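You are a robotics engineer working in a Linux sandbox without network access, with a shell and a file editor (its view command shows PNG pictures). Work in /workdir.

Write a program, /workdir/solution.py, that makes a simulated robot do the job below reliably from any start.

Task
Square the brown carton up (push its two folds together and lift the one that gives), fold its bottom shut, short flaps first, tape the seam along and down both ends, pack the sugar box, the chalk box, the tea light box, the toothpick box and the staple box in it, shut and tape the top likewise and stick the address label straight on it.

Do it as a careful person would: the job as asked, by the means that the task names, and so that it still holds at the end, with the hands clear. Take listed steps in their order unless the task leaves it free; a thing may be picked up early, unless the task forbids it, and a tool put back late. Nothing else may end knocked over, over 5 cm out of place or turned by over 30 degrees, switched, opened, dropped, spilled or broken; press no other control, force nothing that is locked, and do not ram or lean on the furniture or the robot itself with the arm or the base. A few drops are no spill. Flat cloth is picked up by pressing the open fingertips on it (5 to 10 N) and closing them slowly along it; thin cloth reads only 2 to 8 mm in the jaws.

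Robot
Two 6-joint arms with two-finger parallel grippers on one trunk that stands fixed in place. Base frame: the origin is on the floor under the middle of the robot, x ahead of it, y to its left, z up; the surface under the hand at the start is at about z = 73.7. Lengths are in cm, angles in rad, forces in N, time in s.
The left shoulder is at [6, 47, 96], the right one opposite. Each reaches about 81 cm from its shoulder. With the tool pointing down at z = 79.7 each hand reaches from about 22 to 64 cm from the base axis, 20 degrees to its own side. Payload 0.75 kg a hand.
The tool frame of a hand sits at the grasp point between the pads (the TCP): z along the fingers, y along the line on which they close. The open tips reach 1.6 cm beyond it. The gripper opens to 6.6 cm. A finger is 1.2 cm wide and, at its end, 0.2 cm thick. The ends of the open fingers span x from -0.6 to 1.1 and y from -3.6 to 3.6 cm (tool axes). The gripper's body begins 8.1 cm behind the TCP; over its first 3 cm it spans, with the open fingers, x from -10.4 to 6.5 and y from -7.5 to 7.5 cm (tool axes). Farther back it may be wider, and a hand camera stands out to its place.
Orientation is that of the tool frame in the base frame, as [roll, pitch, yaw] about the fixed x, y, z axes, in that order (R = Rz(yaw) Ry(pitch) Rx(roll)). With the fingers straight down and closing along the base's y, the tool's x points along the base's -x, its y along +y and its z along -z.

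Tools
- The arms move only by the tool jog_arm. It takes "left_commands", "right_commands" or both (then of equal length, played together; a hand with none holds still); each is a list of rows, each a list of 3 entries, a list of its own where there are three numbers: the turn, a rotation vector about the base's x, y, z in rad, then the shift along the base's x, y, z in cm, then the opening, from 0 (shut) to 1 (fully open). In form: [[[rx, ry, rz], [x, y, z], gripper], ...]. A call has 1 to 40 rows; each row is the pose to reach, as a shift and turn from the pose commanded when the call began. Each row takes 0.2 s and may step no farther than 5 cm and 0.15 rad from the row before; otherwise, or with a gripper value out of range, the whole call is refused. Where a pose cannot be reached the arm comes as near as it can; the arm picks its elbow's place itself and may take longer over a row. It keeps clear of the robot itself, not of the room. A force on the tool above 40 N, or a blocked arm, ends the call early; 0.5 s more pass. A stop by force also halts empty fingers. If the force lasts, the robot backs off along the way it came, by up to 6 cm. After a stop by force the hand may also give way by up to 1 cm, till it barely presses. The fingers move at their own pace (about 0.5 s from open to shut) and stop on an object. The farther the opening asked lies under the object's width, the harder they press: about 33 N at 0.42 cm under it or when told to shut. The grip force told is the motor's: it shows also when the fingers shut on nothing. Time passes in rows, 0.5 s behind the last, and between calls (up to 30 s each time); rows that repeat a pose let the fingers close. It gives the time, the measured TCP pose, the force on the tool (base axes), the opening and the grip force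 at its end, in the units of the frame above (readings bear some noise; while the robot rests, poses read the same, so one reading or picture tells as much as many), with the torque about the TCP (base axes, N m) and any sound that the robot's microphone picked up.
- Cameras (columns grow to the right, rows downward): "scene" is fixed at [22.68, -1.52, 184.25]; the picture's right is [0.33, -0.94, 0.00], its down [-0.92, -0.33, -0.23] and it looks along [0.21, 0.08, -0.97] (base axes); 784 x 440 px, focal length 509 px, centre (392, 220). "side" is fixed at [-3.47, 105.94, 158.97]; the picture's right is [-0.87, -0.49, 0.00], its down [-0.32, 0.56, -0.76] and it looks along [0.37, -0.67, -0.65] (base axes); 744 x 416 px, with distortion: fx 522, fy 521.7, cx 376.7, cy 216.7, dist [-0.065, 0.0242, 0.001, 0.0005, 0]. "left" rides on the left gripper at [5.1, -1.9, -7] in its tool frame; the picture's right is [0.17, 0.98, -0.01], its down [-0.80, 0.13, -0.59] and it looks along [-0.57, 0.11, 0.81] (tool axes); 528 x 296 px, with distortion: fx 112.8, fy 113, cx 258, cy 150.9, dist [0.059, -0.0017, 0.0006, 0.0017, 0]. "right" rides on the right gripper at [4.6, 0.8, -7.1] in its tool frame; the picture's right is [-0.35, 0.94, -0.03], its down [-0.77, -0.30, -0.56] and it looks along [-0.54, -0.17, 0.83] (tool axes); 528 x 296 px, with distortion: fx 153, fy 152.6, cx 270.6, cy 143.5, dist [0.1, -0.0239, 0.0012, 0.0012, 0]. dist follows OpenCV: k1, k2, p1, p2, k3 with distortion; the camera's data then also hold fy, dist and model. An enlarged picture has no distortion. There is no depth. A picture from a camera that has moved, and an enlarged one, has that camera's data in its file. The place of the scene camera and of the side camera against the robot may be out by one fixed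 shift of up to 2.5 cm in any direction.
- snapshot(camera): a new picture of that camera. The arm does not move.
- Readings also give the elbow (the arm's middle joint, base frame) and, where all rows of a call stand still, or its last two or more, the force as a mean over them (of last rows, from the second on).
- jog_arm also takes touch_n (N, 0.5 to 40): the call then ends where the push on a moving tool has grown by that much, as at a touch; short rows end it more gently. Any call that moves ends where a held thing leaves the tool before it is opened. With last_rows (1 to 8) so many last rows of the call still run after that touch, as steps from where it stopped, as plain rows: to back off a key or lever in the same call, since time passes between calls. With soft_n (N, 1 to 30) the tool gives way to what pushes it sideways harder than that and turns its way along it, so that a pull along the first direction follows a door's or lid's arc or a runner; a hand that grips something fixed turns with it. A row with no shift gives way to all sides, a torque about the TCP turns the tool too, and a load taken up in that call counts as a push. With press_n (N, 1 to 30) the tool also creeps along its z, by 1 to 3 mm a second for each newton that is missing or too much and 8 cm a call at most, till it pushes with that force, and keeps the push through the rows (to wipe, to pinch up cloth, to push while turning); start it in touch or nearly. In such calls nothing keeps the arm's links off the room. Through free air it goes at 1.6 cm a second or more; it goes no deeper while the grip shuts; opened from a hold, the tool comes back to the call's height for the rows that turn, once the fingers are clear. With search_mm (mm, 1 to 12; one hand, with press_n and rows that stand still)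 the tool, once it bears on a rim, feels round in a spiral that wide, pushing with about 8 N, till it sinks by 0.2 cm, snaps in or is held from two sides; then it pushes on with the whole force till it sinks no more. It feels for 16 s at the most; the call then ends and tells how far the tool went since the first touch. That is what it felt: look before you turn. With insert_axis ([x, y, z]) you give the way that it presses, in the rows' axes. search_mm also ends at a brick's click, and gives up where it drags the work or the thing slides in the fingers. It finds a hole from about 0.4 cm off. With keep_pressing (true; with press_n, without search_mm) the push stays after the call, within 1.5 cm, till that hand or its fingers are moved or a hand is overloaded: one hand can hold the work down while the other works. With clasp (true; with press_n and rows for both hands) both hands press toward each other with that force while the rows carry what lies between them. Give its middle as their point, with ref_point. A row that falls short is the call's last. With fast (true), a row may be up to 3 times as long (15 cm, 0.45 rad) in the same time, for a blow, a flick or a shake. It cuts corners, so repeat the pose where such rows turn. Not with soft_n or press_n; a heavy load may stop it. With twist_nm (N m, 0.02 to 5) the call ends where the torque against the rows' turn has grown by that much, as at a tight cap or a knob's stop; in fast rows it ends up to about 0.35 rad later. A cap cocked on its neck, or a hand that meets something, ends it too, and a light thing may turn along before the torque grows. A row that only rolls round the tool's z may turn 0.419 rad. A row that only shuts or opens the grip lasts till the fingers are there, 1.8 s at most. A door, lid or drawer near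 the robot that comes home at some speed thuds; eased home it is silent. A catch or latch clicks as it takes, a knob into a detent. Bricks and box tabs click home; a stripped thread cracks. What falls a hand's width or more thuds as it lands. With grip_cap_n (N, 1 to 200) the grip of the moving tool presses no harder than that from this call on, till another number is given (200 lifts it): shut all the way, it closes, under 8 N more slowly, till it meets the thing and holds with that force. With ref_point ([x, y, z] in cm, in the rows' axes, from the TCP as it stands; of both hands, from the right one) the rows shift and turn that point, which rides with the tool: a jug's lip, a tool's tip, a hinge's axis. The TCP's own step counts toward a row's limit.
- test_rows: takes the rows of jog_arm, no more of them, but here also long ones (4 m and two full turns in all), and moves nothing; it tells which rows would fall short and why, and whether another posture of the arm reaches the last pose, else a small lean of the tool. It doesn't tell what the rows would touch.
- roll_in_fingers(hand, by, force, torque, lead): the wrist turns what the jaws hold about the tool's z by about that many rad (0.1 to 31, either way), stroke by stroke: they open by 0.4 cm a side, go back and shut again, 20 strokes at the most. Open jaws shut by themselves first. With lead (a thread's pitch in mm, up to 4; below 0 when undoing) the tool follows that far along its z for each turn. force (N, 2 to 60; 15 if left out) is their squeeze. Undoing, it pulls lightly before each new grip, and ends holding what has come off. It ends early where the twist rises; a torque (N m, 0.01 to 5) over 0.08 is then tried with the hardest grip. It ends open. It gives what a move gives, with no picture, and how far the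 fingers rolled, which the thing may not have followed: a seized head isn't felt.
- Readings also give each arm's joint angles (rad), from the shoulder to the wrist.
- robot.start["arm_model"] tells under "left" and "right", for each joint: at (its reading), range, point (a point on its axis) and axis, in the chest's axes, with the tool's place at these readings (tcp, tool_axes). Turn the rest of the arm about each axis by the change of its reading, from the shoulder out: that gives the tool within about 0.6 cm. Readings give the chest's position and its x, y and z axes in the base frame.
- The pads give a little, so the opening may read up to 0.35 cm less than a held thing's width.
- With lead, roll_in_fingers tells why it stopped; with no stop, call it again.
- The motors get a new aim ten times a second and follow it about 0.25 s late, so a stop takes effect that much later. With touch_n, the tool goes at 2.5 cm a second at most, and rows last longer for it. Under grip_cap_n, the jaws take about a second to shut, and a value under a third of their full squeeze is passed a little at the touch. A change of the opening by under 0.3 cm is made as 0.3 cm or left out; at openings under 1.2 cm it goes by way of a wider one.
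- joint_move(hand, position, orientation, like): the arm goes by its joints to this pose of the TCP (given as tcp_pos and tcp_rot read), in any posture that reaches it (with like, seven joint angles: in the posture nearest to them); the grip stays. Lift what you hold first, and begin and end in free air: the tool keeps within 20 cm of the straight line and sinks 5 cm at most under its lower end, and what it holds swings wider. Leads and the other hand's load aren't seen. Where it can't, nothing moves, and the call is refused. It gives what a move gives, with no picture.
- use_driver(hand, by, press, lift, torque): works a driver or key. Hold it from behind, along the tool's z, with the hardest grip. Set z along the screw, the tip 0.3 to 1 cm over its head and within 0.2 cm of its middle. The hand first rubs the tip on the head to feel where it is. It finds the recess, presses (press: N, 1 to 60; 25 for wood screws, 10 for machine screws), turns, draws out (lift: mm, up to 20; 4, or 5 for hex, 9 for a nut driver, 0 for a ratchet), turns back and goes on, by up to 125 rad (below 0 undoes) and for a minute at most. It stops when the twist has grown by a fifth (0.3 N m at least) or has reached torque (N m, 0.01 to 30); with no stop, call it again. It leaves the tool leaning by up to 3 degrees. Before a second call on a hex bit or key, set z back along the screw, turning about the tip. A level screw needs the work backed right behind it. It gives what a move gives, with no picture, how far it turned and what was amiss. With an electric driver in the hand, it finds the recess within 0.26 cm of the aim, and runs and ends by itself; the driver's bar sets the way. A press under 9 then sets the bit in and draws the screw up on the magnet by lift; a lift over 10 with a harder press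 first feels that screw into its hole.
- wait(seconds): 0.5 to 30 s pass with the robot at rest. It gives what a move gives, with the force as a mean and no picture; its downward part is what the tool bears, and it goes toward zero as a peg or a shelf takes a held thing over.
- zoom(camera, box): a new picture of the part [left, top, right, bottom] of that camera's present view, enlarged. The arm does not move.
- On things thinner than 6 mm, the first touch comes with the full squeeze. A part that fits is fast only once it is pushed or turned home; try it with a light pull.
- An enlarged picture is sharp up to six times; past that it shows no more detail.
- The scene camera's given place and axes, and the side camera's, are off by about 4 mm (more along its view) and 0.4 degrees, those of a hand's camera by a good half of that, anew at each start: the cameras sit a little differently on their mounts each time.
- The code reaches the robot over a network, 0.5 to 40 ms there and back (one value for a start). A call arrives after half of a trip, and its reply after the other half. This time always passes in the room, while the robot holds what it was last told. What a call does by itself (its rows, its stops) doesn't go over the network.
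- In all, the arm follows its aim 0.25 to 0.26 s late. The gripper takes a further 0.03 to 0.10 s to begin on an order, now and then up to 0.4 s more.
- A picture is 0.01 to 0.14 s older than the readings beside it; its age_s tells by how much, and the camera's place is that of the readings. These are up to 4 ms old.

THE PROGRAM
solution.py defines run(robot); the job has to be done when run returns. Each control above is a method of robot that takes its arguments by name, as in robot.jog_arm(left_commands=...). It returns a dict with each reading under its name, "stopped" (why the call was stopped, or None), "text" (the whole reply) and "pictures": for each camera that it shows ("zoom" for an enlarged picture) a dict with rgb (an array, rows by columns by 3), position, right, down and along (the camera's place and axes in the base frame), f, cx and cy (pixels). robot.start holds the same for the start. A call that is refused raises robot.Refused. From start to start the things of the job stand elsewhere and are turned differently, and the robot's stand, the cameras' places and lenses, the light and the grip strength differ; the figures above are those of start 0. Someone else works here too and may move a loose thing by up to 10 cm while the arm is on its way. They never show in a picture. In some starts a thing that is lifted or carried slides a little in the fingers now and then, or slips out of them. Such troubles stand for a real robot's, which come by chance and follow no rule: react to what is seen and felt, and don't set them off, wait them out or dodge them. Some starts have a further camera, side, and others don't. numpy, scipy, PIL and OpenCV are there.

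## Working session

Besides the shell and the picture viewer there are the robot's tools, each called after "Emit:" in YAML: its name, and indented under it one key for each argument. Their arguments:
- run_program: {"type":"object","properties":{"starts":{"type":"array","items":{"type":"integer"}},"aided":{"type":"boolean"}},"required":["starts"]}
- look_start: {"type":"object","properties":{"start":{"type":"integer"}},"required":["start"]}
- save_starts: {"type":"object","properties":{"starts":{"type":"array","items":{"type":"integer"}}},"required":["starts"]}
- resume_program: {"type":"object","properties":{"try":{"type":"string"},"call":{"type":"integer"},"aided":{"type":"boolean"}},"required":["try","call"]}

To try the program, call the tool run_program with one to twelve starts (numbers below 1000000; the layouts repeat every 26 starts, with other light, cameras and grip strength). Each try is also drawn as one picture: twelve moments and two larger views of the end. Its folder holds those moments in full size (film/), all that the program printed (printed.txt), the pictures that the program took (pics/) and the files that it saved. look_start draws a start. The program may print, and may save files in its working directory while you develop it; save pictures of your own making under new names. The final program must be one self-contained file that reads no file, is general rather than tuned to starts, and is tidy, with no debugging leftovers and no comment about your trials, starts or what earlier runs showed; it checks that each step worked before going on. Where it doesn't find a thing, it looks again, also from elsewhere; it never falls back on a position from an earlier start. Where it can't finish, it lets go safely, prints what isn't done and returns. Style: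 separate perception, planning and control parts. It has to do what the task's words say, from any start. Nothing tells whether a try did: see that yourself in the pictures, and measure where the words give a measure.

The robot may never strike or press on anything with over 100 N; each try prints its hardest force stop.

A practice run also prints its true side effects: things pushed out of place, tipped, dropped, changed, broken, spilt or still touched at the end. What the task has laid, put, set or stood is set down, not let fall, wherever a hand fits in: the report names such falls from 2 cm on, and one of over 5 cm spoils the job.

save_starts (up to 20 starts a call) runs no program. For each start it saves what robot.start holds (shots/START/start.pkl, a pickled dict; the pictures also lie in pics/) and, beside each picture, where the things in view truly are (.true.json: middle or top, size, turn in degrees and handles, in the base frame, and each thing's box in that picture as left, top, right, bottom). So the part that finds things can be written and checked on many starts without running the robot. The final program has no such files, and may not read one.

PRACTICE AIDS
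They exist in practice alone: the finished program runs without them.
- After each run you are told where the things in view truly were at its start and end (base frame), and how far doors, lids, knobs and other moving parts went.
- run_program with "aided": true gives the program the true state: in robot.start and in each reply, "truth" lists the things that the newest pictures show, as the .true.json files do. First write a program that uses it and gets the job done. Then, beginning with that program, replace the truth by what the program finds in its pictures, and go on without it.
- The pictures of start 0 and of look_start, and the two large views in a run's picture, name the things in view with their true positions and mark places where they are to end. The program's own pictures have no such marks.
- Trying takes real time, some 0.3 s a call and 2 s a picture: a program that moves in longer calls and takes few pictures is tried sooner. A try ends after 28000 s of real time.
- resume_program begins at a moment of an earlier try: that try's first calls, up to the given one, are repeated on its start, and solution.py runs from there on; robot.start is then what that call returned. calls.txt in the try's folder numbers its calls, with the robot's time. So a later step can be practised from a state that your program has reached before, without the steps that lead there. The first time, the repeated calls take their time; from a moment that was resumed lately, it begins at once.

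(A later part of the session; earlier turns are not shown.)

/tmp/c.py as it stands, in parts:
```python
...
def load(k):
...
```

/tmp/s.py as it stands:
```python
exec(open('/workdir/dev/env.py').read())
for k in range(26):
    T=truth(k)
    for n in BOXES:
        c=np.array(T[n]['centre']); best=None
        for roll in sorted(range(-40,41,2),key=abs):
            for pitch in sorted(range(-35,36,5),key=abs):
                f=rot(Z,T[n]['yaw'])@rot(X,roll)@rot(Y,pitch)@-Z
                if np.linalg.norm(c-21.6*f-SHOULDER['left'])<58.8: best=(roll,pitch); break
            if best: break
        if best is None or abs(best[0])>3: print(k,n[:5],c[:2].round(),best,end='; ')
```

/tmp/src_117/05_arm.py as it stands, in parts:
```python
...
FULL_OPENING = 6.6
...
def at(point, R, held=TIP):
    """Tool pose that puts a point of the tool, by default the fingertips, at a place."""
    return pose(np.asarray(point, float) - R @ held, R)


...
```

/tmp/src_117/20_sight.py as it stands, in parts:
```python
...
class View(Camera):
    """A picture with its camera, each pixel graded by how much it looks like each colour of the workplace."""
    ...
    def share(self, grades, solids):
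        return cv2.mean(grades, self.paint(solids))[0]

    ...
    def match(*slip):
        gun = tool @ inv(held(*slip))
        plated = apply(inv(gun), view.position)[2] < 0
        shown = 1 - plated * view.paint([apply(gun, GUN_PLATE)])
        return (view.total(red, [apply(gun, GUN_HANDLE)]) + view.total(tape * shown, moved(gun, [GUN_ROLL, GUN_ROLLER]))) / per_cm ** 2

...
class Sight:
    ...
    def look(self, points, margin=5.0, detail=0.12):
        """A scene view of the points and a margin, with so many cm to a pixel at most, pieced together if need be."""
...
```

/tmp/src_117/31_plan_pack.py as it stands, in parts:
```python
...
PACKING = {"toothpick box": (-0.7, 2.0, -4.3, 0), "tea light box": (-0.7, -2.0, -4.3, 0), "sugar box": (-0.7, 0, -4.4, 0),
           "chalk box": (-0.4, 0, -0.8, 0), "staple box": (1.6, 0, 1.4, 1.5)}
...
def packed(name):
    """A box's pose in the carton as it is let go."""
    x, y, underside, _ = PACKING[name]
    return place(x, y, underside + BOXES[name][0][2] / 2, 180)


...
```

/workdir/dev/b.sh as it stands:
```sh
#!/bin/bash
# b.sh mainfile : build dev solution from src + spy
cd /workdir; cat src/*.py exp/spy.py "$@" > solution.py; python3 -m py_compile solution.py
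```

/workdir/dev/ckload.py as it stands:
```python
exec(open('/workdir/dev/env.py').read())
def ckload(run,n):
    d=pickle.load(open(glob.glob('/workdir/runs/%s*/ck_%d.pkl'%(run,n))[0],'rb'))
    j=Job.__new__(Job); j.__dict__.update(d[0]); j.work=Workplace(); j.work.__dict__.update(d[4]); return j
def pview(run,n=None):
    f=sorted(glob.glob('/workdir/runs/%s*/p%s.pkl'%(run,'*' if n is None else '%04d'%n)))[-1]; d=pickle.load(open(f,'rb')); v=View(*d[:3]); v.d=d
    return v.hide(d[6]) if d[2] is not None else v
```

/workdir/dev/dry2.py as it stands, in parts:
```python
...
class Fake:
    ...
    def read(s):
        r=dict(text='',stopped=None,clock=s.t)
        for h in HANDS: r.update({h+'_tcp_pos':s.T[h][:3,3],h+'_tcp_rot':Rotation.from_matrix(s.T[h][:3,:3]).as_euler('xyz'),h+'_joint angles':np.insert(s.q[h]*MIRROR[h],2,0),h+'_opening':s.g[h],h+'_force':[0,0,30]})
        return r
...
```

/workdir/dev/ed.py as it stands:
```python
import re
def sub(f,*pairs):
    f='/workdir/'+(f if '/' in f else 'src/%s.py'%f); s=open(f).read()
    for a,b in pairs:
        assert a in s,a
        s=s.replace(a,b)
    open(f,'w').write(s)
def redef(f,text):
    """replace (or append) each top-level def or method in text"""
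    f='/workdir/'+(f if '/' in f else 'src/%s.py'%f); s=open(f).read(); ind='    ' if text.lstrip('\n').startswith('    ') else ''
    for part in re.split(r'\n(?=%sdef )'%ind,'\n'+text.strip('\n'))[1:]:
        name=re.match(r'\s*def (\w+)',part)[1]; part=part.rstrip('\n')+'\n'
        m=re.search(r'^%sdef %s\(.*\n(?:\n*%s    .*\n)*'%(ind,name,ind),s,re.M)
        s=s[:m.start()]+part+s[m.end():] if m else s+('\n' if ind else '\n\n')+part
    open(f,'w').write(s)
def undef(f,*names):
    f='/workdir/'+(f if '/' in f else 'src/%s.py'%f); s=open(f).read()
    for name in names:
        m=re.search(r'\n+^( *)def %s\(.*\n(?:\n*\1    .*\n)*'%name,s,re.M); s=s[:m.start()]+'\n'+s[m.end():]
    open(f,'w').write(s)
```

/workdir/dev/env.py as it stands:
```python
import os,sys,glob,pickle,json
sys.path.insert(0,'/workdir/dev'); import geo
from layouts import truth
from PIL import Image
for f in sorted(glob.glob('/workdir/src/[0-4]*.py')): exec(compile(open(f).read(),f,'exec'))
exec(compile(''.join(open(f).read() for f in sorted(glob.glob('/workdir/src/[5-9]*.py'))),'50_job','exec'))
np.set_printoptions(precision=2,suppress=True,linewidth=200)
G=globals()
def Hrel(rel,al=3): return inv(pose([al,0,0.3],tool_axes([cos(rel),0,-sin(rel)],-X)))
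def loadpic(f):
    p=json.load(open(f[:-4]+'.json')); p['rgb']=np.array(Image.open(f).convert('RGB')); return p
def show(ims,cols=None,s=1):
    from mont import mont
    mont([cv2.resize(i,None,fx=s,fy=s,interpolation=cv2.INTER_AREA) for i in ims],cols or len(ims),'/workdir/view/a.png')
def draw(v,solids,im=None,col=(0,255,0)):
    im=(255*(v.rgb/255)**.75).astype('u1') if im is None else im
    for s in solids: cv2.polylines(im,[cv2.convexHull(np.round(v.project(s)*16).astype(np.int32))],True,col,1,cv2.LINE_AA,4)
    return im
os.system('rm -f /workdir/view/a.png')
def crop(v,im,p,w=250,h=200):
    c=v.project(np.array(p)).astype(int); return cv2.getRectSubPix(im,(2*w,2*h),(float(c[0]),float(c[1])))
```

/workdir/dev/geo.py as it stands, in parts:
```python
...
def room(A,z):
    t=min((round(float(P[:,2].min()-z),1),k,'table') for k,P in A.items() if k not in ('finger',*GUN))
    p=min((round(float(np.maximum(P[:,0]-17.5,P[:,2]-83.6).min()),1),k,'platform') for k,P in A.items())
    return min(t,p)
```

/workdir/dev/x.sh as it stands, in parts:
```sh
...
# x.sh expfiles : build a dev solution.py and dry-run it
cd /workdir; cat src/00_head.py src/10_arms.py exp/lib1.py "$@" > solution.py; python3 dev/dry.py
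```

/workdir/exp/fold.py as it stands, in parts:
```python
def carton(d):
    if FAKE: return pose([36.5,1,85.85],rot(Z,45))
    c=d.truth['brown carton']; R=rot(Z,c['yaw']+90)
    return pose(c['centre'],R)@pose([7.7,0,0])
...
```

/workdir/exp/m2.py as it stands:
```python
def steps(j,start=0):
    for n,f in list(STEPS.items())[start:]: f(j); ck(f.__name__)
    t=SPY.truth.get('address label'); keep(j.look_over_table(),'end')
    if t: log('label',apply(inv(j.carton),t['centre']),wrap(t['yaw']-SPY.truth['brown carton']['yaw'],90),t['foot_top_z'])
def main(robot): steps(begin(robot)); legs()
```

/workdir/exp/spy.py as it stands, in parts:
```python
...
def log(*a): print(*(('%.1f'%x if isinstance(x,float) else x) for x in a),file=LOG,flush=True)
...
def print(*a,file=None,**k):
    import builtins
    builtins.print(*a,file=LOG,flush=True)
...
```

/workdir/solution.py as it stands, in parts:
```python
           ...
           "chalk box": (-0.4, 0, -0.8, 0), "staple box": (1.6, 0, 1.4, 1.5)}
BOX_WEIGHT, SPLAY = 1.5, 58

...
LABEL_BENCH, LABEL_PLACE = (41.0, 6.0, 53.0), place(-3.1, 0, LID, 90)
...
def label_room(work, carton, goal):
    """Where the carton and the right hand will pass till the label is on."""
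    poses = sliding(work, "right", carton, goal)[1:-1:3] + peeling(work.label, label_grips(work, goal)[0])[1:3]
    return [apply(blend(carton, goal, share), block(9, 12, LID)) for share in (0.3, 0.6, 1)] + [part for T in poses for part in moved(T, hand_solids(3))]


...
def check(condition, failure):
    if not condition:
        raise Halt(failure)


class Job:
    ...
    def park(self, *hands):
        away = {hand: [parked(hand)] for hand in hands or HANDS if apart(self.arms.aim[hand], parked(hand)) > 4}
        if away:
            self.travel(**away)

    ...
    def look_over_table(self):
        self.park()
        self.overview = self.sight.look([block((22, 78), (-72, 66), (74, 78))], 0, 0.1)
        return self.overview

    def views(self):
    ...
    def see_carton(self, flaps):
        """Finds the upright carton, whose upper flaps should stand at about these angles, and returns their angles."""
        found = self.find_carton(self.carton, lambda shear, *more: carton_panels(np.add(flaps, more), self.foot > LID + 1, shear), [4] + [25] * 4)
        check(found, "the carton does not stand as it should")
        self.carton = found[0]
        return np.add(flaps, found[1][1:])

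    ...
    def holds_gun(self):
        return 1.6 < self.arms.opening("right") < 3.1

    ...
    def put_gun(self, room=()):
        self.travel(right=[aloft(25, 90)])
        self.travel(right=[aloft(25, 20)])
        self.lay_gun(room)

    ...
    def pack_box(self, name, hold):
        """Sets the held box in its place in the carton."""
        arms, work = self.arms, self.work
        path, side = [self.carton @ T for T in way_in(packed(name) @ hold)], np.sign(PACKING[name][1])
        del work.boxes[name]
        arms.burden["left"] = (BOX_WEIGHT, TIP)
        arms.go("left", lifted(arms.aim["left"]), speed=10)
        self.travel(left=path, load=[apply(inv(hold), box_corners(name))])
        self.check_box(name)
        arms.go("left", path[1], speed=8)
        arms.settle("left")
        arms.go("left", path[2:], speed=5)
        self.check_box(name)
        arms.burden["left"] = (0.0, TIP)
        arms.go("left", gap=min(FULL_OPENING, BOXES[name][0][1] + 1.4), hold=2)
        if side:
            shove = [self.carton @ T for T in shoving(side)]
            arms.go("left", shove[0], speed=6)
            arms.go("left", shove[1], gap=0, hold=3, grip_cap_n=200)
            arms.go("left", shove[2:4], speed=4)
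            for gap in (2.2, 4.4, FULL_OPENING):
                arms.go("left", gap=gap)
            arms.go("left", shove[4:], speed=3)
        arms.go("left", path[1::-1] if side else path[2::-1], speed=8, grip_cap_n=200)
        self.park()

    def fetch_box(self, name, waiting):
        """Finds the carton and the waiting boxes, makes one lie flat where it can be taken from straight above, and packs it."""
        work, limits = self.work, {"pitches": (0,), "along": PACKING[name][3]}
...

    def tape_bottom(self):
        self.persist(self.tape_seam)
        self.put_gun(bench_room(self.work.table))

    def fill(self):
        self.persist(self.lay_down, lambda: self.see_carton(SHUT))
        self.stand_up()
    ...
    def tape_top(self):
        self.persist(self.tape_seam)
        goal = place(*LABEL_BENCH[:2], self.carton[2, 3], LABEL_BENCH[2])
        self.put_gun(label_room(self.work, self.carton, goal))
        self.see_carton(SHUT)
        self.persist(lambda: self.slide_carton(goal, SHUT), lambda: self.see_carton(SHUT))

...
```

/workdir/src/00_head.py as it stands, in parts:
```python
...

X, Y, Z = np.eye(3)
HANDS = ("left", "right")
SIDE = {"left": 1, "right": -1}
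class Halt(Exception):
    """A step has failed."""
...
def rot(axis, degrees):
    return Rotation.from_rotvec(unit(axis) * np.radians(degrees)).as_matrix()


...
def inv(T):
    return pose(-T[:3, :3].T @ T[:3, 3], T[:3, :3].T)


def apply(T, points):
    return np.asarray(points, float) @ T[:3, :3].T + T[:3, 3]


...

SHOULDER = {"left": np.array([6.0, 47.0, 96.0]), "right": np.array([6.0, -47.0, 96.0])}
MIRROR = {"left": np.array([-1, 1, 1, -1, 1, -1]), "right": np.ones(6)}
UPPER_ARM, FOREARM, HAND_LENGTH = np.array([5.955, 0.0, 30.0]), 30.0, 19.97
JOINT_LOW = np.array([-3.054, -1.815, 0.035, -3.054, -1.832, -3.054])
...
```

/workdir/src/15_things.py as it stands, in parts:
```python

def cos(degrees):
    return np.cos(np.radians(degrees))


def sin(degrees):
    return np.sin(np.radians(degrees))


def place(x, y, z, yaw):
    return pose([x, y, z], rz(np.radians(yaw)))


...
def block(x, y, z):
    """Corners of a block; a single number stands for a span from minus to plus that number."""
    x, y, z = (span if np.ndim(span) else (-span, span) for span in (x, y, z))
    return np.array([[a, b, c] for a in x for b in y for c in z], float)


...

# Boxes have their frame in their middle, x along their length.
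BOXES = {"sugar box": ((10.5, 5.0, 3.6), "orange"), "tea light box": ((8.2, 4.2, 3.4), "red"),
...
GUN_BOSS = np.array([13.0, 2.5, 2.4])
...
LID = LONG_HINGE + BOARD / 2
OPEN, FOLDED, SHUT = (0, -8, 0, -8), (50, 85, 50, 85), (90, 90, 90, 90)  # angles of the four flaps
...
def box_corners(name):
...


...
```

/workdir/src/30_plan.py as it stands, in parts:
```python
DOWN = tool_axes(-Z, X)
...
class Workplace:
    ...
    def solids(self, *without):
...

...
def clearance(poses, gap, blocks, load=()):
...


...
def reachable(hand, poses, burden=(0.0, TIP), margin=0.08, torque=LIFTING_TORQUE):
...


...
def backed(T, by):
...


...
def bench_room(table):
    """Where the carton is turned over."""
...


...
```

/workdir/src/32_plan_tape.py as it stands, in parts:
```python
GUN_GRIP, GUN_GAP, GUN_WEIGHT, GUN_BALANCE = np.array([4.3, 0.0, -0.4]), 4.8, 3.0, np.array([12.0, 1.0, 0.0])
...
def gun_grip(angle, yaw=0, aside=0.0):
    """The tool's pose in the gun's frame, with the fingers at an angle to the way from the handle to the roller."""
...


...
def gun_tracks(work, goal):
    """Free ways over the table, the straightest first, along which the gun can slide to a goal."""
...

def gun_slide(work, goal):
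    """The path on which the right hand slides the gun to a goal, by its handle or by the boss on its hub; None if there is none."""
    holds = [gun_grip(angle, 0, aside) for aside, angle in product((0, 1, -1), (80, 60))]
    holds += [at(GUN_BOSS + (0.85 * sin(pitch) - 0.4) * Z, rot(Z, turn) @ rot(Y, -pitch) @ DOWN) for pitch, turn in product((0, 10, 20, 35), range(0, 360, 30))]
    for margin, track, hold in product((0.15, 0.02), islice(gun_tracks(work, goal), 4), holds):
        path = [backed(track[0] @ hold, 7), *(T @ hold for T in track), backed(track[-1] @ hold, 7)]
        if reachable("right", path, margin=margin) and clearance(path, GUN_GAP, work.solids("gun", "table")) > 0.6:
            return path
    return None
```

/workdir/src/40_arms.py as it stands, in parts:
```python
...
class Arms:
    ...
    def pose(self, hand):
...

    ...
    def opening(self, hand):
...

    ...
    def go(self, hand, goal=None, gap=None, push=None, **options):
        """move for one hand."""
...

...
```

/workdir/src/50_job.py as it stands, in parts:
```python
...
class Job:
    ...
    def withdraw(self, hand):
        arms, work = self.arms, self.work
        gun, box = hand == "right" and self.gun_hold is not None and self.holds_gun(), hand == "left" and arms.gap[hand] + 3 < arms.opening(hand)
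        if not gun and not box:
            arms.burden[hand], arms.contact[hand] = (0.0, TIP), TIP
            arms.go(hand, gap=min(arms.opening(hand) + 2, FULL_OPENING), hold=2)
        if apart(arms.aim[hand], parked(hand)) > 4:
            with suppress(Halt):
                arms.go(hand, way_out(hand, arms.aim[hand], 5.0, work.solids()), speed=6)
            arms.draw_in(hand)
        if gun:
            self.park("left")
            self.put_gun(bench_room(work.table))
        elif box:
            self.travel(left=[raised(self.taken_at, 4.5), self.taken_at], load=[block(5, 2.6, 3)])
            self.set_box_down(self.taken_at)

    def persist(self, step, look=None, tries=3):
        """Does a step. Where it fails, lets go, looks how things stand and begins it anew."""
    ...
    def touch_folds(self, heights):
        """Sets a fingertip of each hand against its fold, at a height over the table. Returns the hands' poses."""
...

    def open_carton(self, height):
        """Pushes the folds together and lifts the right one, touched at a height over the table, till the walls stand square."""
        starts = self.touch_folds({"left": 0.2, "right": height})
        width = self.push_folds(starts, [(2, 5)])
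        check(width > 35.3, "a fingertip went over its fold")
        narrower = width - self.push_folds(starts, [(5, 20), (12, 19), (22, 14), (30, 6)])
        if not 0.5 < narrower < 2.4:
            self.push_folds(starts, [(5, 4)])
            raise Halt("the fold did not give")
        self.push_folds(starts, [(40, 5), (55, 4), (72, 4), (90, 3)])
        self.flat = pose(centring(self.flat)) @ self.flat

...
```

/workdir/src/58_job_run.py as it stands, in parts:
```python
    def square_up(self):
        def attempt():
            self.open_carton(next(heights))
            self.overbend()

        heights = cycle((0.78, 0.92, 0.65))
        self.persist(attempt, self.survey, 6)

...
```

```bash
cd /workdir && cat > /tmp/e.py <<'E'
exec(open('/workdir/dev/ed.py').read())
sub('50_job',
("""            arms.go(hand, gap=min(arms.opening(hand) + 2, FULL_OPENING), hold=2)
""","""            if arms.opening(hand) > 0.08:  # shut on nothing, the fingers stay so: in opening, one could slip under something
                arms.go(hand, gap=min(arms.opening(hand) + 2, FULL_OPENING), hold=2)
"""),
('''    def open_carton(self, height):
        """Pushes the folds together and lifts the right one, touched at a height over the table, till the walls stand square."""
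        starts = self.touch_folds({"left": 0.2, "right": height})''',
'''    def open_carton(self, heights):
        """Pushes the folds together, touched at these heights over the table, and lifts the right one till the walls stand square."""
        starts = self.touch_folds(dict(zip(HANDS, heights)))'''),
("(12, 19), (22","(12, 18), (22"))
sub('58_job_run',("""        heights = cycle((0.78, 0.92, 0.65))
        self.persist(attempt, self.survey, 6)""","""        heights = cycle(((0.24, 0.8), (0.38, 0.9), (0.3, 0.68)))
        self.persist(attempt, self.survey, 8)"""))
redef('32_plan_tape','''def gun_slide(work, goal):
    """The path on which the right hand slides the gun to a goal, by its handle or by the boss on its hub; None if there is none."""
    by_handle = [gun_grip(angle, 0, aside) for aside, angle in product((0, 1, -1), (80, 60))]
    by_boss = [at(GUN_BOSS + (0.85 * sin(pitch) - 0.4) * Z, rot(Z, turn) @ rot(Y, -pitch) @ DOWN)
               for pitch, turn in product((0, 10, 20), range(0, 360, 30))]
    for (margin, holds), track in product(((0.15, by_handle + by_boss), (0.02, by_handle)), islice(gun_tracks(work, goal), 4)):
        for hold in holds:
            path = [backed(track[0] @ hold, 7), *(T @ hold for T in track), backed(track[-1] @ hold, 7)]
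            if reachable("right", path, margin=margin) and clearance(path, GUN_GAP, work.solids("gun", "table")) > 0.6:
                return path
    return None
''')
E
python3 /tmp/e.py && dev/b.sh exp/m2.py
```

```text
(no output)
```

```bash
cd /workdir && cat src/20_sight.py
```

```text
HUES = {"red": (-14, 14), "orange": (17, 36), "yellow": (35, 60), "green": (85, 160), "blue": (200, 240)}


def ramp(values, low, high):
    return np.clip((values - low) / (high - low), 0, 1).astype(np.float32)


class Camera:
    def __init__(self, picture, correction):
        self.position = apply(correction, picture["position"])
        self.axes = np.array([picture["right"], picture["down"], picture["along"]]) @ correction[:3, :3].T
        self.focal, self.centre = picture["f"], np.array([picture["cx"], picture["cy"]]) - 0.5

    def project(self, points):
        seen = (np.asarray(points) - self.position) @ self.axes.T
        return self.centre + self.focal * seen[..., :2] / np.maximum(seen[..., 2:], 1)

    def on_level(self, pixels, z):
        """The points at a height that show at these pixels."""
        rays = (np.asarray(pixels) - self.centre) / self.focal @ self.axes[:2] + self.axes[2]
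        return self.position + rays * (z - self.position[2]) / rays[..., 2:]


class View(Camera):
    """A picture with its camera, each pixel graded by how much it looks like each colour of the workplace."""

    def __init__(self, picture, correction=pose(), grey=None):
        super().__init__(picture, correction)
        self.rgb = cv2.GaussianBlur(picture["rgb"].astype(np.float32), (0, 0), 0.7)
        self.shape = self.rgb.shape[:2]
        self.open = picture["rgb"].any(axis=2).astype(np.float32)
        self.grey = self.table_grey() if grey is None else grey
        hue, depth, light = cv2.split(cv2.cvtColor(self.rgb / self.grey, cv2.COLOR_RGB2HSV))

        def tint(low, high, least, strength=depth):
            return ramp(np.abs(wrap(hue - (low + high) / 2)), (high - low) / 2 + 3, (high - low) / 2 - 1) \
                * ramp(strength, least - 0.06, least + 0.06) * ramp(light, 0.2, 0.35)

        pale, under_glare = ramp(depth, 0.29, 0.19), depth * np.maximum(light, 1)
        self.light = light
        self.tinge = {name: tint(*span, 0.22, under_glare) for name, span in HUES.items()}
        self.colour = {"red": tint(*HUES["red"], 0.35, under_glare), "amber": tint(17, 58, 0.54), "brown": tint(19, 44, 0.25, under_glare),
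                       "white": pale * ramp(light, 1.2, 1.45), "dark": ramp(depth, 0.35, 0.25) * ramp(light, 0.75, 0.6),
                       "table": pale * ramp(light, 0.6, 0.78) * ramp(light, 1.45, 1.2)}

    def table_grey(self):
        """The colour of the table top, which fills most of the space in front of the robot."""
        points = np.array([[x, y, 74.0] for x in range(28, 70) for y in range(-55, 55)])
        points = points[(points - self.position) @ self.axes[2] > 1]
        points = points[np.linalg.norm(points - self.position, axis=1) < 15 + 2 * (self.position[2] - 74)]
        columns, rows = self.project(points).round().astype(int).T
        shown = (columns >= 0) & (columns < self.shape[1]) & (rows >= 0) & (rows < self.shape[0])
        pixels = self.rgb[rows[shown], columns[shown]] if shown.sum() > 30 else self.rgb.reshape(-1, 3)
        depth = np.ptp(pixels, axis=1) / (pixels.max(axis=1) + 1)
        pixels = pixels[depth <= max(0.25, np.percentile(depth, 10))] + 0.5
        light = pixels.mean(axis=1)
        grey = np.median(pixels[(light >= np.percentile(light, 40)) & (light <= np.percentile(light, 80))], axis=0)
        for _ in range(2):
            off = np.maximum(np.ptp(pixels / grey, axis=1) / 0.2, np.abs((pixels / grey).mean(axis=1) - 1) / 0.3)
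            grey = np.median(pixels[off <= max(1, off.min())], axis=0)
        return grey

    def paint(self, solids):
        """The pixels that convex solids cover."""
        mask = np.zeros(self.shape, np.uint8)
        for solid in solids:
            cv2.fillConvexPoly(mask, cv2.convexHull(np.round(self.project(solid) * 16).astype(np.int32)), 1, shift=4)
        return mask

    def hide(self, solids, margin=0.7):
        """Marks what lies behind these solids as unseen."""
        self.open = self.open * (1 - self.paint([(solid[:, None] + block(*[margin] * 3)).reshape(-1, 3) for solid in solids]))
        return self

    def share(self, grades, solids):
        return cv2.mean(grades, self.paint(solids))[0]

    def total(self, grades, solids):
        mask = self.paint(solids)
        return cv2.mean(grades, mask)[0] * cv2.countNonZero(mask)

    def plan(self, grades, z):
        """The grades as seen straight from above, on the cells of the table plan."""
        pixels = self.project(np.dstack([PLAN, np.full(PLAN.shape[:2], z)])).astype(np.float32)
        return cv2.remap(grades, pixels[..., 0], pixels[..., 1], cv2.INTER_LINEAR)


CELL = 0.25
PLAN = np.dstack(np.meshgrid(np.arange(10, 90, CELL), np.arange(-80, 80, CELL)))


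def outline_mask(solids, origin=PLAN[0, 0], shape=PLAN.shape[:2]):
    """The cells of a plan that convex solids cover."""
    mask = np.zeros(shape, np.uint8)
    for solid in solids:
        cv2.fillConvexPoly(mask, cv2.convexHull(np.round((solid[:, :2] - origin) / CELL * 16).astype(np.int32)), 1, shift=4)
    return mask


def stencil(solids, yaw):
    """The turned outline of solids round the middle cell of a small plan."""
    cells = int(np.linalg.norm(np.vstack(solids)[:, :2], axis=1).max() / CELL) + 2
    turned = [solid @ rz(np.radians(yaw)).T for solid in solids]
    return outline_mask(turned, -cells * CELL, (2 * cells + 1,) * 2).astype(np.float32)


def coverage(plan, solids, yaw):
    """For each cell, the mean of a plan under the solids if they stood there."""
    kernel = stencil(solids, yaw)
    return cv2.filter2D(plan, -1, kernel / kernel.sum(), borderType=cv2.BORDER_CONSTANT)


def search(parts, yaws):
    """The match, place and yaw at which all parts of a thing, each a plan of its colour and solids, match best."""
    found = []
    for yaw in yaws:
        match = np.prod([np.maximum(coverage(plan, solids, yaw), 0) for plan, solids in parts], axis=0)
        cell = np.unravel_index(match.argmax(), match.shape)
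        found.append((match[cell] ** (1 / len(parts)), *PLAN[cell], yaw))
    return max(found)


def climb(score, start, steps, rounds=2):
    """The numbers near the start that give the highest score."""
    best, steps = np.array(start, float), np.array(steps, float)
    for lap in range(rounds):
        simplex = np.vstack([np.zeros(len(best)), np.eye(len(best)) * (-0.5) ** lap])
        best = best + steps * optimize.minimize(lambda u: -score(*(best + u * steps)), simplex[0], method="Nelder-Mead",
                                                options={"initial_simplex": simplex, "xatol": 0.03, "fatol": np.inf}).x
    return best


def trace(view, own, other, solids, reach):
    """Finds the edge between two grades along the outline of solids, within so many cm.

    Returns a function that tells, for the same solids placed elsewhere, by how many cm their outline misses it.
    """
    corners, first, samples, normals = np.vstack(solids), 0, [], []
    pixels, mask, each = view.project(corners), view.paint(solids), np.eye(len(corners))
    for solid in solids:
        hull = first + cv2.convexHull(view.project(solid).astype(np.float32), returnPoints=False)[:, 0]
        for a, b in zip(hull, np.roll(hull, -1)):
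            count = int(np.linalg.norm(corners[b] - corners[a]) / 0.5 + 0.5)
            samples += [each[a] + (each[b] - each[a]) * (i + 0.5) / count for i in range(count)]
            normals += [unit((pixels[b] - pixels[a])[::-1] * [1, -1])] * count
        first += len(solid)
    samples, normals, steps = np.array(samples), np.array(normals), np.linspace(-1.3, 1.3, 53)
    points, scale = view.project(samples @ corners), view.focal / np.maximum((samples @ corners - view.position) @ view.axes[2], 1)
    span = np.maximum(reach * scale, 5)

    def read(grades, offsets):
        where = (points[:, None] + offsets[..., None] * normals[:, None]).astype(np.float32)
        return cv2.remap(grades, where[..., 0], where[..., 1], cv2.INTER_LINEAR)

    inside, outside = (read(grades, span[:, None] * steps) * read(view.open, span[:, None] * steps) for grades in (own, other))
    step = ndimage.uniform_filter1d(inside, 6)[:, 3:-9] * ndimage.uniform_filter1d(outside, 6)[:, 10:-2]
    best = (step * (1 - 0.3 * np.abs(steps[6:-6]))).argmax(axis=1)
    sure = (step.max(axis=1) > 0.3) & (read(mask, np.full((len(points), 1), 1.6))[:, 0] == 0)
    edge = points + (span * steps[6:-6][best])[:, None] * normals
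    return lambda placed: (np.sum((view.project(samples @ np.vstack(placed)) - edge) * normals, axis=1) / scale)[sure]


def align(sightings, spread, reaches=(2.0, 1.0, 0.5)):
    """The numbers, each likely within its spread, for which outlines best follow the edges in the pictures.

    Each sighting is a view, the grades of a thing and of its background, and a function from the numbers to solids.
    Also returns how many cm of outline agree.
    """
    numbers, spread = np.zeros(len(spread)), np.asarray(spread, float)
    for reach in reaches:
        traces = [(trace(view, own, other, model(*numbers), reach), model) for view, own, other, model in sightings]

        def misses(trial):
            return np.concatenate([miss(model(*trial)) for miss, model in traces])

        def costs(trial):
            miss = misses(trial) / (0.3 * reach)
            return np.concatenate([np.sign(miss) * np.sqrt(np.log1p(miss ** 2)), 2 * trial / spread])

        numbers = optimize.least_squares(costs, numbers, x_scale=spread, xtol=1e-3, ftol=1e-4).x
    return numbers, 0.5 * np.sum(np.abs(misses(numbers)) < 0.25)


def rim(x, y, width):
    """Four strips along the inside of a rectangle's edge."""
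    return [block((s * x, s * (x - width)), y, 0) for s in (1, -1)] + [block(x, (s * y, s * (y - width)), 0) for s in (1, -1)]


def find_box(view, name, table, top, handled=False):
    """The pose of a box on the part of the plan marked in top: a white panel in a frame of the box's colour.

    A box that has been handled may show its plain underside instead.
    """
    (length, width, height), colour = BOXES[name]
    own, white = (view.plan(grades, table + height) * top for grades in (view.tinge[colour], view.colour["white"]))
    for panel, least in ((white, 0.42), (own, 0.7))[:1 + handled]:
        match, x, y, yaw = search([(own, rim(length / 2, width / 2, 0.5)), (panel, [block(length / 2 - 0.8, width / 2 - 0.8, 0)]),
                                   (1 - np.maximum(own, white), rim(length / 2 + 2, width / 2 + 2, 1))], range(0, 180, 10))
        if match > least:
            return fit_box(view, name, place(x, y, table + height / 2, yaw))
    return None


def fit_box(view, name, guess):
    own = view.tinge[BOXES[name][1]]
    grades, corners = 2 * own + 1.5 * view.colour["white"] + view.colour["dark"] - 1, box_corners(name)

    def T(x, y, yaw):
        return pose(guess[:3, 3] + [x, y, 0], rz(np.radians(yaw)) @ guess[:3, :3])

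    found = T(*climb(lambda *p: view.total(grades, [apply(T(*p), corners)]), [0, 0, 0], [0.6, 0.6, 6]))
    return found if view.share(own, [apply(found, corners)]) > 0.08 and view.share(grades, [apply(found, corners)]) > 0.2 else None


def find_flat_carton(view, table, depth=0.001):
    plan = view.plan(view.colour["brown"] * (1 - view.colour["amber"]) * ramp(view.light, 0.6, 0.8), table + 1)
    match, x, y, yaw = search([(plan, [FLAT_CARTON]), (1 - plan, rim(15, 20.5, 2))], range(-90, 90, 5))
    return fit_flat_carton(view, place(x, y, table, yaw), depth) if match > 0.7 else None


def card_sighting(view, model):
    return view, view.colour["brown"], (1 - view.colour["brown"]) * ramp(view.light, 0.45, 0.65), model


def fit_flat_carton(view, guess, depth):
    """The flat carton's pose. Its size in the picture may tell its distance to be off by about depth."""
    ray = unit(guess[:3, 3] - view.position)

    def T(x, y, yaw, farther):
        return pose(farther * ray) @ guess @ place(x, y, 0, yaw)

    found, agreed = align([card_sighting(view, lambda *p: moved(T(*p), FLAT_LAYERS))], [3, 3, 8, depth])
    return T(*found) if agreed > 50 else None


def fit_carton(view, guess, shape, spread=()):
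    """The pose of the opened carton near a guess, and the further numbers that its shape takes. None if it isn't there."""
    rest, grades = [0] * len(spread), (2 * view.colour["brown"] - view.colour["amber"] - 1) * view.open
    solids = shape(*rest)
    x, y, yaw = climb(lambda x, y, yaw: view.total(grades, moved(guess @ place(x, y, 0, yaw), solids)), [0, 0, 0], [3, 3, 8], 1)
    guess = guess @ place(x, y, 0, yaw)
    sighting = card_sighting(view, lambda x, y, yaw, *more: moved(guess @ place(x, y, 0, yaw), shape(*more)))
    (x, y, yaw, *more), agreed = align([sighting], [2, 2, 6, *spread])
    found = guess @ place(x, y, 0, yaw)
    filled = view.total((view.colour["brown"] - 4 * view.colour["table"] * (1 - view.colour["brown"])) * view.open, moved(found, shape(*more))) > 0
    return (found, more) if agreed > 25 and filled else None


def fit_arm(hand, looks, flat):
    """The errors of an arm's joint zeros, base and camera mount, from its postures and views of the flat carton."""
    def errors(*p):
        return np.radians(p[:6]), pose(SHOULDER[hand]) @ nudged(*p[6:12]) @ pose(-SHOULDER[hand]), nudged(*p[12:])

    def model(q):
        def solids(*p):
            zero, base, mount = errors(*p)
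            return moved(forward(hand, q)[0] @ inv(base @ forward(hand, q + zero)[0] @ mount) @ flat, FLAT_LAYERS)
        return solids

    spread = [1.5, 1.5, 1.5, 4, 2, 4] + [2] * 3 + [0.5] * 3 + [0.2] * 3 + [0.3] * 3
    found, agreed = align([card_sighting(view, model(q)) for q, view in looks], spread, (5, 3, 1.5, 0.7, 0.5))
    return errors(*found) if agreed > 45 * len(looks) else None


def find_gun(view, table):
    red, amber = (view.plan(view.colour[kind], table + 5) for kind in ("red", "amber"))
    match, x, y, yaw = search([(red, [GUN_HANDLE]), (red, [GUN_HUB]), (np.maximum(red, amber), [GUN_ROLL])], range(-180, 180, 6))
    return fit_lying_gun(view, place(x, y, table + GUN_HEIGHT, yaw)) if match > 0.6 else None


def gun_match(view):
    """A function that tells how well the picture shows the tape gun at a pose."""
    red = 2 * view.colour["red"] + view.colour["dark"] - 1
    roll = red + 2 * view.colour["amber"]
    return lambda T: 2 * view.total(red, [apply(T, GUN_HANDLE)]) + view.total(roll, [apply(T, GUN_ROLL)])


def fit_lying_gun(view, guess):
    match, middle = gun_match(view), pose([9, 0, 0])

    def T(x, y, yaw):
        return guess @ middle @ place(x, y, 0, yaw) @ inv(middle)

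    found = T(*climb(lambda *p: match(T(*p)), [0, 0, 0], [0.6, 0.6, 4]))
    return found if view.share(view.colour["red"], moved(found, [GUN_HANDLE, GUN_HUB])) > 0.6 else None


def fit_held_gun(view, tool, hold):
    """The tool's pose in the frame of the gun, which may have swung and slid in the fingers. None if it isn't seen."""
    red = (2 * view.colour["red"] - 0.7) * view.open
    tape = red + (2 * view.colour["amber"] + 0.3 * view.colour["brown"]) * view.open
    per_cm = view.focal / np.linalg.norm(tool[:3, 3] - view.position)

    def held(swing, twist, along, deeper):
        return pose(hold[:3, 3] + [0.7 * along, 0, 0.3 * deeper], rot(Y, 12 * swing) @ rot(Z, twist) @ hold[:3, :3])

    def match(*slip):
        gun = tool @ inv(held(*slip))
        plated = apply(inv(gun), view.position)[2] < 0
        shown = 1 - plated * view.paint([apply(gun, GUN_PLATE)])
        return (view.total(red, [apply(gun, GUN_HANDLE)]) + view.total(tape * shown, moved(gun, [GUN_ROLL, GUN_ROLLER]))) / per_cm ** 2

    start = max(([swing, 0, 0, 0] for swing in np.arange(-3, 2.1, 0.5)), key=lambda slip: match(*slip))
    slip = climb(lambda *slip: match(*slip) - 0.5 * np.dot(slip, slip), start, [0.3, 0.5, 0.5, 0.5])
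    return held(*slip) if match(*slip) > 20 else None


def find_label(view, table):
    white, dark = (view.plan(view.colour[kind], table + LABEL_HEIGHT) for kind in ("white", "dark"))
    beside = [block((-2, 7), (4.3 * s, 5.8 * s), 0) for s in (1, -1)] + [block((6.2, 7.3), 5, 0)]
    match, x, y, yaw = search([(white, [LABEL]), (dark, beside)], range(-84, 90, 6))
    return fit_label(view, place(x, y, table + LABEL_HEIGHT, yaw)) if match > 0.55 else None


def fit_label(view, guess):
    grades = 2 * view.colour["white"] - 0.7
    x, y, yaw = climb(lambda x, y, yaw: view.total(grades, [apply(guess @ place(x, y, 0, yaw), LABEL)]), [0, 0, 0], [0.6, 0.6, 4])
    found = guess @ place(x, y, 0, yaw)
    return found if view.share(view.colour["white"], [apply(found, LABEL)]) > 0.4 else None


def largest_patch(mask):
    parts = ndimage.label(cv2.morphologyEx(mask.astype(np.uint8), cv2.MORPH_OPEN, np.ones((7, 7))))[0]
    return PLAN[parts == np.bincount(parts[parts > 0], minlength=2)[1:].argmax() + 1]


def find_table(view, table):
    """The cells of the plan that lie on the table top."""
    return outline_mask([largest_patch((view.plan(view.colour["table"] * (view.light > 0.75), table) > 0.5) & (PLAN[..., 0] > 18))])


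def find_sign(view, table, top):
    """A block over the instruction sign, if one stands at the back of the table."""
    white = ndimage.binary_fill_holes(view.plan(view.colour["white"], table) * top * (PLAN[..., 0] > 55) > 0.3)
    cells = largest_patch(white).astype(np.float32)
    if len(cells) * CELL ** 2 < 80:
        return []
    yaw = wrap(cv2.minAreaRect(cells)[2], 90)
    back, along = (cells @ rz(np.radians(yaw))[:2, :2]).T
    foot = along[back < back.min() + 3]
    return [apply(place(0, 0, table, yaw) @ pose(back.min() * X, rot(Y, 22)), block((0, 8), (foot.min(), foot.max()), (0, 26)))]


class Sight:
    """Takes the pictures."""

    def __init__(self, robot, arms):
        self.robot, self.arms, self.picture, self.correction = robot, arms, robot.start["pictures"]["scene"], pose()
        self.grey = View(self.picture).grey
        self.frames = both(lambda hand: [0, 0, *robot.start["pictures"][hand]["rgb"].shape[1::-1]])

    def from_hand(self, hand):
        return View(self.robot.zoom(camera=hand, box=self.frames[hand])["pictures"]["zoom"], self.arms.camera_correction(hand))

    def look(self, points, margin=5.0, detail=0.12):
        """A scene view of the points and a margin, with so many cm to a pixel at most, pieced together if need be."""
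        camera, size = Camera(self.picture, self.correction), np.array(self.picture["rgb"].shape[1::-1])
        points = np.vstack(points)
        per_cm, pixels = camera.focal / np.linalg.norm(points.mean(axis=0) - camera.position), camera.project(points)
        low = np.clip(pixels.min(axis=0) - margin * per_cm, 0, size - 20)
        high = np.clip(pixels.max(axis=0) + margin * per_cm, low + 20, size)
        scale = np.clip(max(1 / (per_cm * detail), np.min(size / (high - low + 5))), 1, 6)
        tile, extent = np.round(size / scale), tuple(np.ceil((high - low) * scale).astype(int).tolist())
        centre = (camera.centre + 0.5 - low) * scale
        whole = dict(self.picture, rgb=np.zeros((*extent[::-1], 3), np.uint8), f=camera.focal * scale, cx=centre[0], cy=centre[1])
        counts = np.ceil((high - low) / (tile - 3)).astype(int)
        for index in np.ndindex(*counts):
            corner = np.clip(np.round(low + (high - low) * (np.array(index) + 0.5) / counts - tile / 2), 0, size - tile)
            part = self.robot.zoom(camera="scene", box=[int(edge) for edge in (*corner, *(corner + tile))])["pictures"]["zoom"]
            k = whole["f"] / part["f"]
            onto = [[k, 0, whole["cx"] - 0.5 - k * (part["cx"] - 0.5)], [0, k, whole["cy"] - 0.5 - k * (part["cy"] - 0.5)]]
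            cv2.warpAffine(np.ascontiguousarray(part["rgb"]), np.array(onto), extent, whole["rgb"], borderMode=cv2.BORDER_TRANSPARENT)
        return View(whole, self.correction, self.grey).hide(self.arms.solids())
```

```bash
cd /workdir && cat > /tmp/e.py <<'E'
exec(open('/workdir/dev/ed.py').read())
sub('20_sight',
("        self.light = light\n","        self.light, self.depth = light, depth\n"),
('''def largest_patch(mask):''','''def tape_contrast(view, carton):
    """By how much the seam is deeper in colour than the flaps beside it, where that is least."""
    def depth(y, *spans):
        return view.share(view.depth, [apply(carton, block(span, (y - 2, y + 2), (LID, LID))) for span in spans])

    return min(depth(y, 1.2) - depth(y, (-6.5, -4), (4, 6.5)) for y in (-7, 0, 7))


def box_showing(view, name, box):
    """How much of a box's top would show at a pose, rather than the carton's brown card."""
    top = box_corners(name)[1::2] * [0.8, 0.8, 1]
    return view.share(np.maximum(1 - view.colour["brown"], view.colour["amber"]), [apply(box, top)])


def largest_patch(mask):'''))
E
python3 /tmp/e.py; cat > /tmp/t5.py <<'E'
exec(open('/workdir/dev/ckload.py').read())
import os
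T=[];B={n:[] for n in PACKING};N={n:[] for n in PACKING}
for d in sorted(glob.glob('/workdir/runs/12[3-8]_start*')+glob.glob('/workdir/runs/130_start*')):
    r=os.path.basename(d)
    try: log=open(d+'/log.txt').read()
    except: continue
    ck=dict((a,int(b)) for a,b in re.findall(r'CK (\w+) (\d+)',log)); ps=sorted(int(p[-8:-4]) for p in glob.glob(d+'/p0*.pkl'))
    def V(n):
        dd=pickle.load(open(d+'/p%04d.pkl'%n,'rb')); v=View(*dd[:3]); v.d=dd; return v
    for k in ('tape_bottom','tape_top'):
        if k in ck:
            C=pickle.load(open(d+'/ck_%d.pkl'%ck[k],'rb'))[0]['carton']; v=V(max(p for p in ps if p<=ck[k])); T.append((round(tape_contrast(v,C),2),r,k))
    if 'fill' in ck and 'tape_bottom' in ck:
        C=pickle.load(open(d+'/ck_%d.pkl'%ck['fill'],'rb'))[0]['carton']
        cs=sorted(int(os.path.basename(p)[1:5]) for p in glob.glob(d+'/v0*carton.png')); cs=[c for c in cs if ck['tape_bottom']+50<c<=ck['fill']+2 and c in ps]
        seq=[]
        for c in cs:
            v=V(c); seq.append([box_showing(v,n,C@pose(5.7*np.sign(PACKING[n][1])*Y)@packed(n)) for n in PACKING])
        print(r,' '.join('%02d'%(min(99,100*seq[i-5][i])) for i in range(5)),'/',' '.join('%02d'%(100*seq[i-6][i]) for i in range(3)),end='; ',flush=True)
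print(); print(sorted(T)[:6],sorted(T)[-1],len(T))
E
timeout 570 python3 /tmp/t5.py
```

```text
123_start11 70 56 85 93 94 / 70 00 00; 123_start4 81 68 87 99 99 / 65 62 87; 123_start5 70 61 92 99 99 / 00 01 00; Traceback (most recent call last):
  File "/tmp/t5.py", line 20, in <module>
    print(r,' '.join('%02d'%(min(99,100*seq[i-5][i])) for i in range(5)),'/',' '.join('%02d'%(100*seq[i-6][i]) for i in range(3)),end='; ',flush=True)
                                                                             ~~~~~~~~^^^^^^^^^^^^^^^^^^^^^^^^^^^^^^^^^^^^^^^^^^^^
  File "/tmp/t5.py", line 20, in <genexpr>
    print(r,' '.join('%02d'%(min(99,100*seq[i-5][i])) for i in range(5)),'/',' '.join('%02d'%(100*seq[i-6][i]) for i in range(3)),end='; ',flush=True)
                                                                                                  ~~~^^^^^
IndexError: list index out of range
```

```bash
cd /workdir && python3 - <<'E'
s=open('/tmp/t5.py').read()
a=s.index("        seq=[]"); b=s.index("print(); print")
s=s[:a]+'''        for c in cs:
            v=V(c); tr=v.d[3]
            inside=[n for n in PACKING if n in tr and (np.abs(apply(inv(C),tr[n]['centre']))<[7,10,6]).all()]
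            k=list(PACKING).index(inside[-1]) if inside else -1
            f=lambda n: (round(box_showing(v,n,C@pose(5.7*np.sign(PACKING[n][1])*Y)@packed(n)),2),r[4:]+'#%d'%c)
            if k>=0: n=list(PACKING)[k]; B[n].append(f(n))
            if 0<=k<2: n=list(PACKING)[k+1]; N[n].append(f(n))
'''+s[b:]+"for n in PACKING: print(n,len(B[n]),sorted(B[n])[:4],'neg',sorted(N[n])[-4:])\n"
open('/tmp/t5.py','w').write(s)
E
timeout 570 python3 /tmp/t5.py
```

```text
[(0.15, '124_start10', 'tape_top'), (0.15, '128_start10', 'tape_top'), (0.16, '123_start11', 'tape_top'), (0.17, '123_start4', 'tape_top'), (0.21, '124_start18', 'tape_top'), (0.22, '130_start27', 'tape_top')] (0.33, '130_start28', 'tape_bottom') 62
toothpick box 36 [(0.43, 'start7#344'), (0.47, 'start25#370'), (0.54, 'start10#341'), (0.54, 'start20#342')] neg []
tea light box 39 [(0.34, 'start10#366'), (0.37, 'start7#372'), (0.38, 'start25#396'), (0.38, 'start7#390')] neg [(0.05, 'start12#313'), (0.05, 'start28#344'), (0.08, 'start25#360'), (0.08, 'start25#370')]
sugar box 39 [(0.56, 'start20#384'), (0.56, 'start20#393'), (0.59, 'start10#393'), (0.62, 'start7#410')] neg [(0.0, 'start9#387'), (0.0, 'start9#404'), (0.01, 'start10#376'), (0.02, 'start25#396')]
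chalk box 34 [(0.56, 'start10#408'), (0.56, 'start10#421'), (0.58, 'start10#424'), (0.59, 'start10#411')] neg []
staple box 32 [(0.47, 'start10#437'), (0.48, 'start10#440'), (0.58, 'start20#429'), (0.59, 'start20#416')] neg []
```

```bash
cd /workdir && cat > /tmp/e.py <<'E'
exec(open('/workdir/dev/ed.py').read())
sub('54_job_pack',("""        arms.go("left", path[1::-1] if side else path[2::-1], speed=8, grip_cap_n=200)
        self.park()
""","""        arms.go("left", path[1::-1] if side else path[2::-1], speed=8, grip_cap_n=200)
        self.look_over_table()
        box = self.carton @ pose(side * SHOVE * Y) @ packed(name)
        check(any(box_showing(view, name, box) > 0.12 for view in self.views()), f"the {name} does not show in the carton")
"""))
sub('31_plan_pack',("BOX_WEIGHT, SPLAY = 1.5, 58","BOX_WEIGHT, SHOVE, SPLAY = 1.5, 5.7, 58"))
sub('58_job_run',("""    def tape_bottom(self):
        self.persist(self.tape_seam)
        self.put_gun(bench_room(self.work.table))
""",'''    def tape(self, room):
        """Tapes the seam and lays the gun down, outside the room that the next step needs."""
        for _ in range(2):
            self.persist(self.tape_seam)
            self.persist(lambda: self.holds_gun() and self.put_gun(room()), self.locate_gun)
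            self.see_carton(SHUT)
            if tape_contrast(self.sight.look(self.work.carton), self.carton) > 0.06:
                return
        raise Halt("no tape shows on the seam")

    def tape_bottom(self):
        self.tape(lambda: bench_room(self.work.table))
'''),
("""        self.persist(self.tape_seam)
        goal = place(*LABEL_BENCH[:2], self.carton[2, 3], LABEL_BENCH[2])
        self.put_gun(label_room(self.work, self.carton, goal))
        self.see_carton(SHUT)
""","""        goal = place(*LABEL_BENCH[:2], self.carton[2, 3], LABEL_BENCH[2])
        self.tape(lambda: label_room(self.work, self.carton, goal))
"""))
sub('20_sight',('''    """How much of a box's top would show at a pose, rather than the carton's brown card."""''','''    """How much of the place where a box's top should be shows anything but brown card."""'''))
E
python3 /tmp/e.py
cp -r src /tmp/src_before_tidy
cat > /tmp/reorder.py <<'E'
import re,glob,os
os.chdir('/workdir/src')
text=''.join(open(f).read() for f in sorted(glob.glob('5*.py')))
a=text.index('    def __init__'); b=text.index('\n\nSTEPS = ')
head,body,tail=text[:a],text[a:b],text[b:]
M={}
for part in re.split(r'(?m)^(?=    def )',body):
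    if part.strip(): M[re.match(r'    def (\w+)',part)[1]]=part.strip('\n')+'\n'
S=[('50_job',[(None,'__init__'),('Moving about, and recovering from a failed step','travel park let_go withdraw persist'),
 ('Finding the things','look_over_table views seek spot_box seek_boxes locate_gun survey flat_unmoved measure_arm find_carton see_tube expect_carton see_carton'),
 ('Handling the boxes','take_box check_box set_box_down draw_box set_box_aside lay_flat')]),
('51_job_carton',[('Squaring the carton up','set_gun_aside make_room fold_tip touch_folds push_folds open_carton overbend'),
 ('Turning and moving the carton','grip_flaps upend bench turn_to_bench stand_up lay_down slide_carton centre_carton push_carton'),
 ('Folding the flaps','fold_short_flap fold_short_flaps fold_far_flap fold_long_flaps fold_flaps splay_near_flap')]),
('52_job_tape',[('Handling the tape gun','holds_gun hold_gun slide_gun free_gun reach_for_gun lift_gun take_gun held_gun roller see_held_gun lay_gun move_gun put_gun'),
 ('Taping','taping roll stick roll_along press_lid tape_first_half tape_second_half tape_seam tape')]),
('54_job_pack',[('Packing','pack_box fetch_box pack')]),
('56_job_label',[('Labelling','peel_label show_label lay_label')]),
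('58_job_run',[('The steps of the job, in their order','calibrate square_up shut_bottom tape_bottom fill shut_top tape_top stick_label return_gun')])]
for f in glob.glob('5*.py'): os.remove(f)
for f,secs in S:
    out=head.rstrip('\n')+'\n' if f=='50_job' else ''
    for title,names in secs:
        if title: out+='\n    # '+title+'\n'
        for n in names.split(): out+='\n'+M.pop(n)
    if f=='58_job_run': out+=tail
    open(f+'.py','w').write(out)
print('left over',list(M))
def banner(t): return '\n\n# '+'='*100+'\n# '+t+'\n# '+'='*100+'\n'
def pre(f,t):
    s=open(f).read().lstrip('\n'); open(f,'w').write(banner(t)+('\n\n' if s.startswith(('class','def')) else '\n')+s)
pre('15_things.py','The things of the job'); pre('20_sight.py','Perception'); pre('30_plan.py','Planning'); pre('40_arms.py','Control')
s=open('00_head.py').read()
doc='''"""Squares up a flat carton, folds and tapes its bottom, packs five boxes in it, folds and tapes its top and labels it.

Lengths are in cm and forces in N. Joint angles are in rad, all other angles in degrees.
A pose is a 4 x 4 matrix, and a solid is an array of the corners of a convex body.
"""
'''
s=doc+s.replace('\n\nSHOULDER = {',banner('The arms')+'\nSHOULDER = {',1).replace('\nX, Y, Z = np.eye(3)',banner('Geometry')[1:]+'\nX, Y, Z = np.eye(3)',1)
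arm=open('05_arm.py').read(); th=open('15_things.py').read()
i=th.index('def cos('); k=th.index('# Boxes have their frame'); geo=th[i:k]
open('15_things.py','w').write(th[:i].rstrip('\n')+'\n\n'+th[k:])
s=s.replace(banner('The arms'),'\n\n'+geo.rstrip('\n')+'\n'+banner('The arms'),1)
open('00_head.py','w').write(s)
E
python3 /tmp/reorder.py && cat > dev/final.sh <<'E'
#!/bin/bash
cd /workdir; cat src/*.py > solution.py; python3 -m py_compile solution.py && python3 - <<'P'
import re,ast,collections
s=open('/workdir/solution.py').read(); c=collections.Counter(re.findall(r'\w+',s)); t=ast.parse(s)
names={n.name for n in ast.walk(t) if isinstance(n,(ast.FunctionDef,ast.ClassDef))}|{n.id for n in ast.walk(t) if isinstance(n,ast.Name) and isinstance(n.ctx,ast.Store)}|{a.asname or a.name for n in ast.walk(t) if isinstance(n,(ast.Import,ast.ImportFrom)) for a in n.names}|{n.attr for n in ast.walk(t) if isinstance(n,ast.Attribute) and isinstance(n.ctx,ast.Store)}
print('unused',[n for n in names if c[n]<2 and n!='run'])
for f in ast.walk(t):
    if isinstance(f,ast.FunctionDef):
        st={n.id for n in ast.walk(f) if isinstance(n,ast.Name) and isinstance(n.ctx,ast.Store)}|{a.arg for a in f.args.args}; ld={n.id for n in ast.walk(f) if isinstance(n,ast.Name) and isinstance(n.ctx,ast.Load)}
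        if st-ld-{'_','self'}: print('local',f.name,st-ld-{'_','self'})
L=s.split('\n'); print(len(L),'lines; over 140:',sum(len(l)>140 for l in L),'max',max(map(len,L)),'; 3 blank lines:',len(re.findall(r'\n\n\n\n',s)), '; short gaps:',re.findall(r'[^\n]\n\n?(?=((?:def|class) \w+))',s))
P
E
chmod +x dev/final.sh; dev/final.sh
```

```text
left over []
unused ['on_level']
2456 lines; over 140: 21 max 167 ; 3 blank lines: 0 ; short gaps: ['def hand_points']
```

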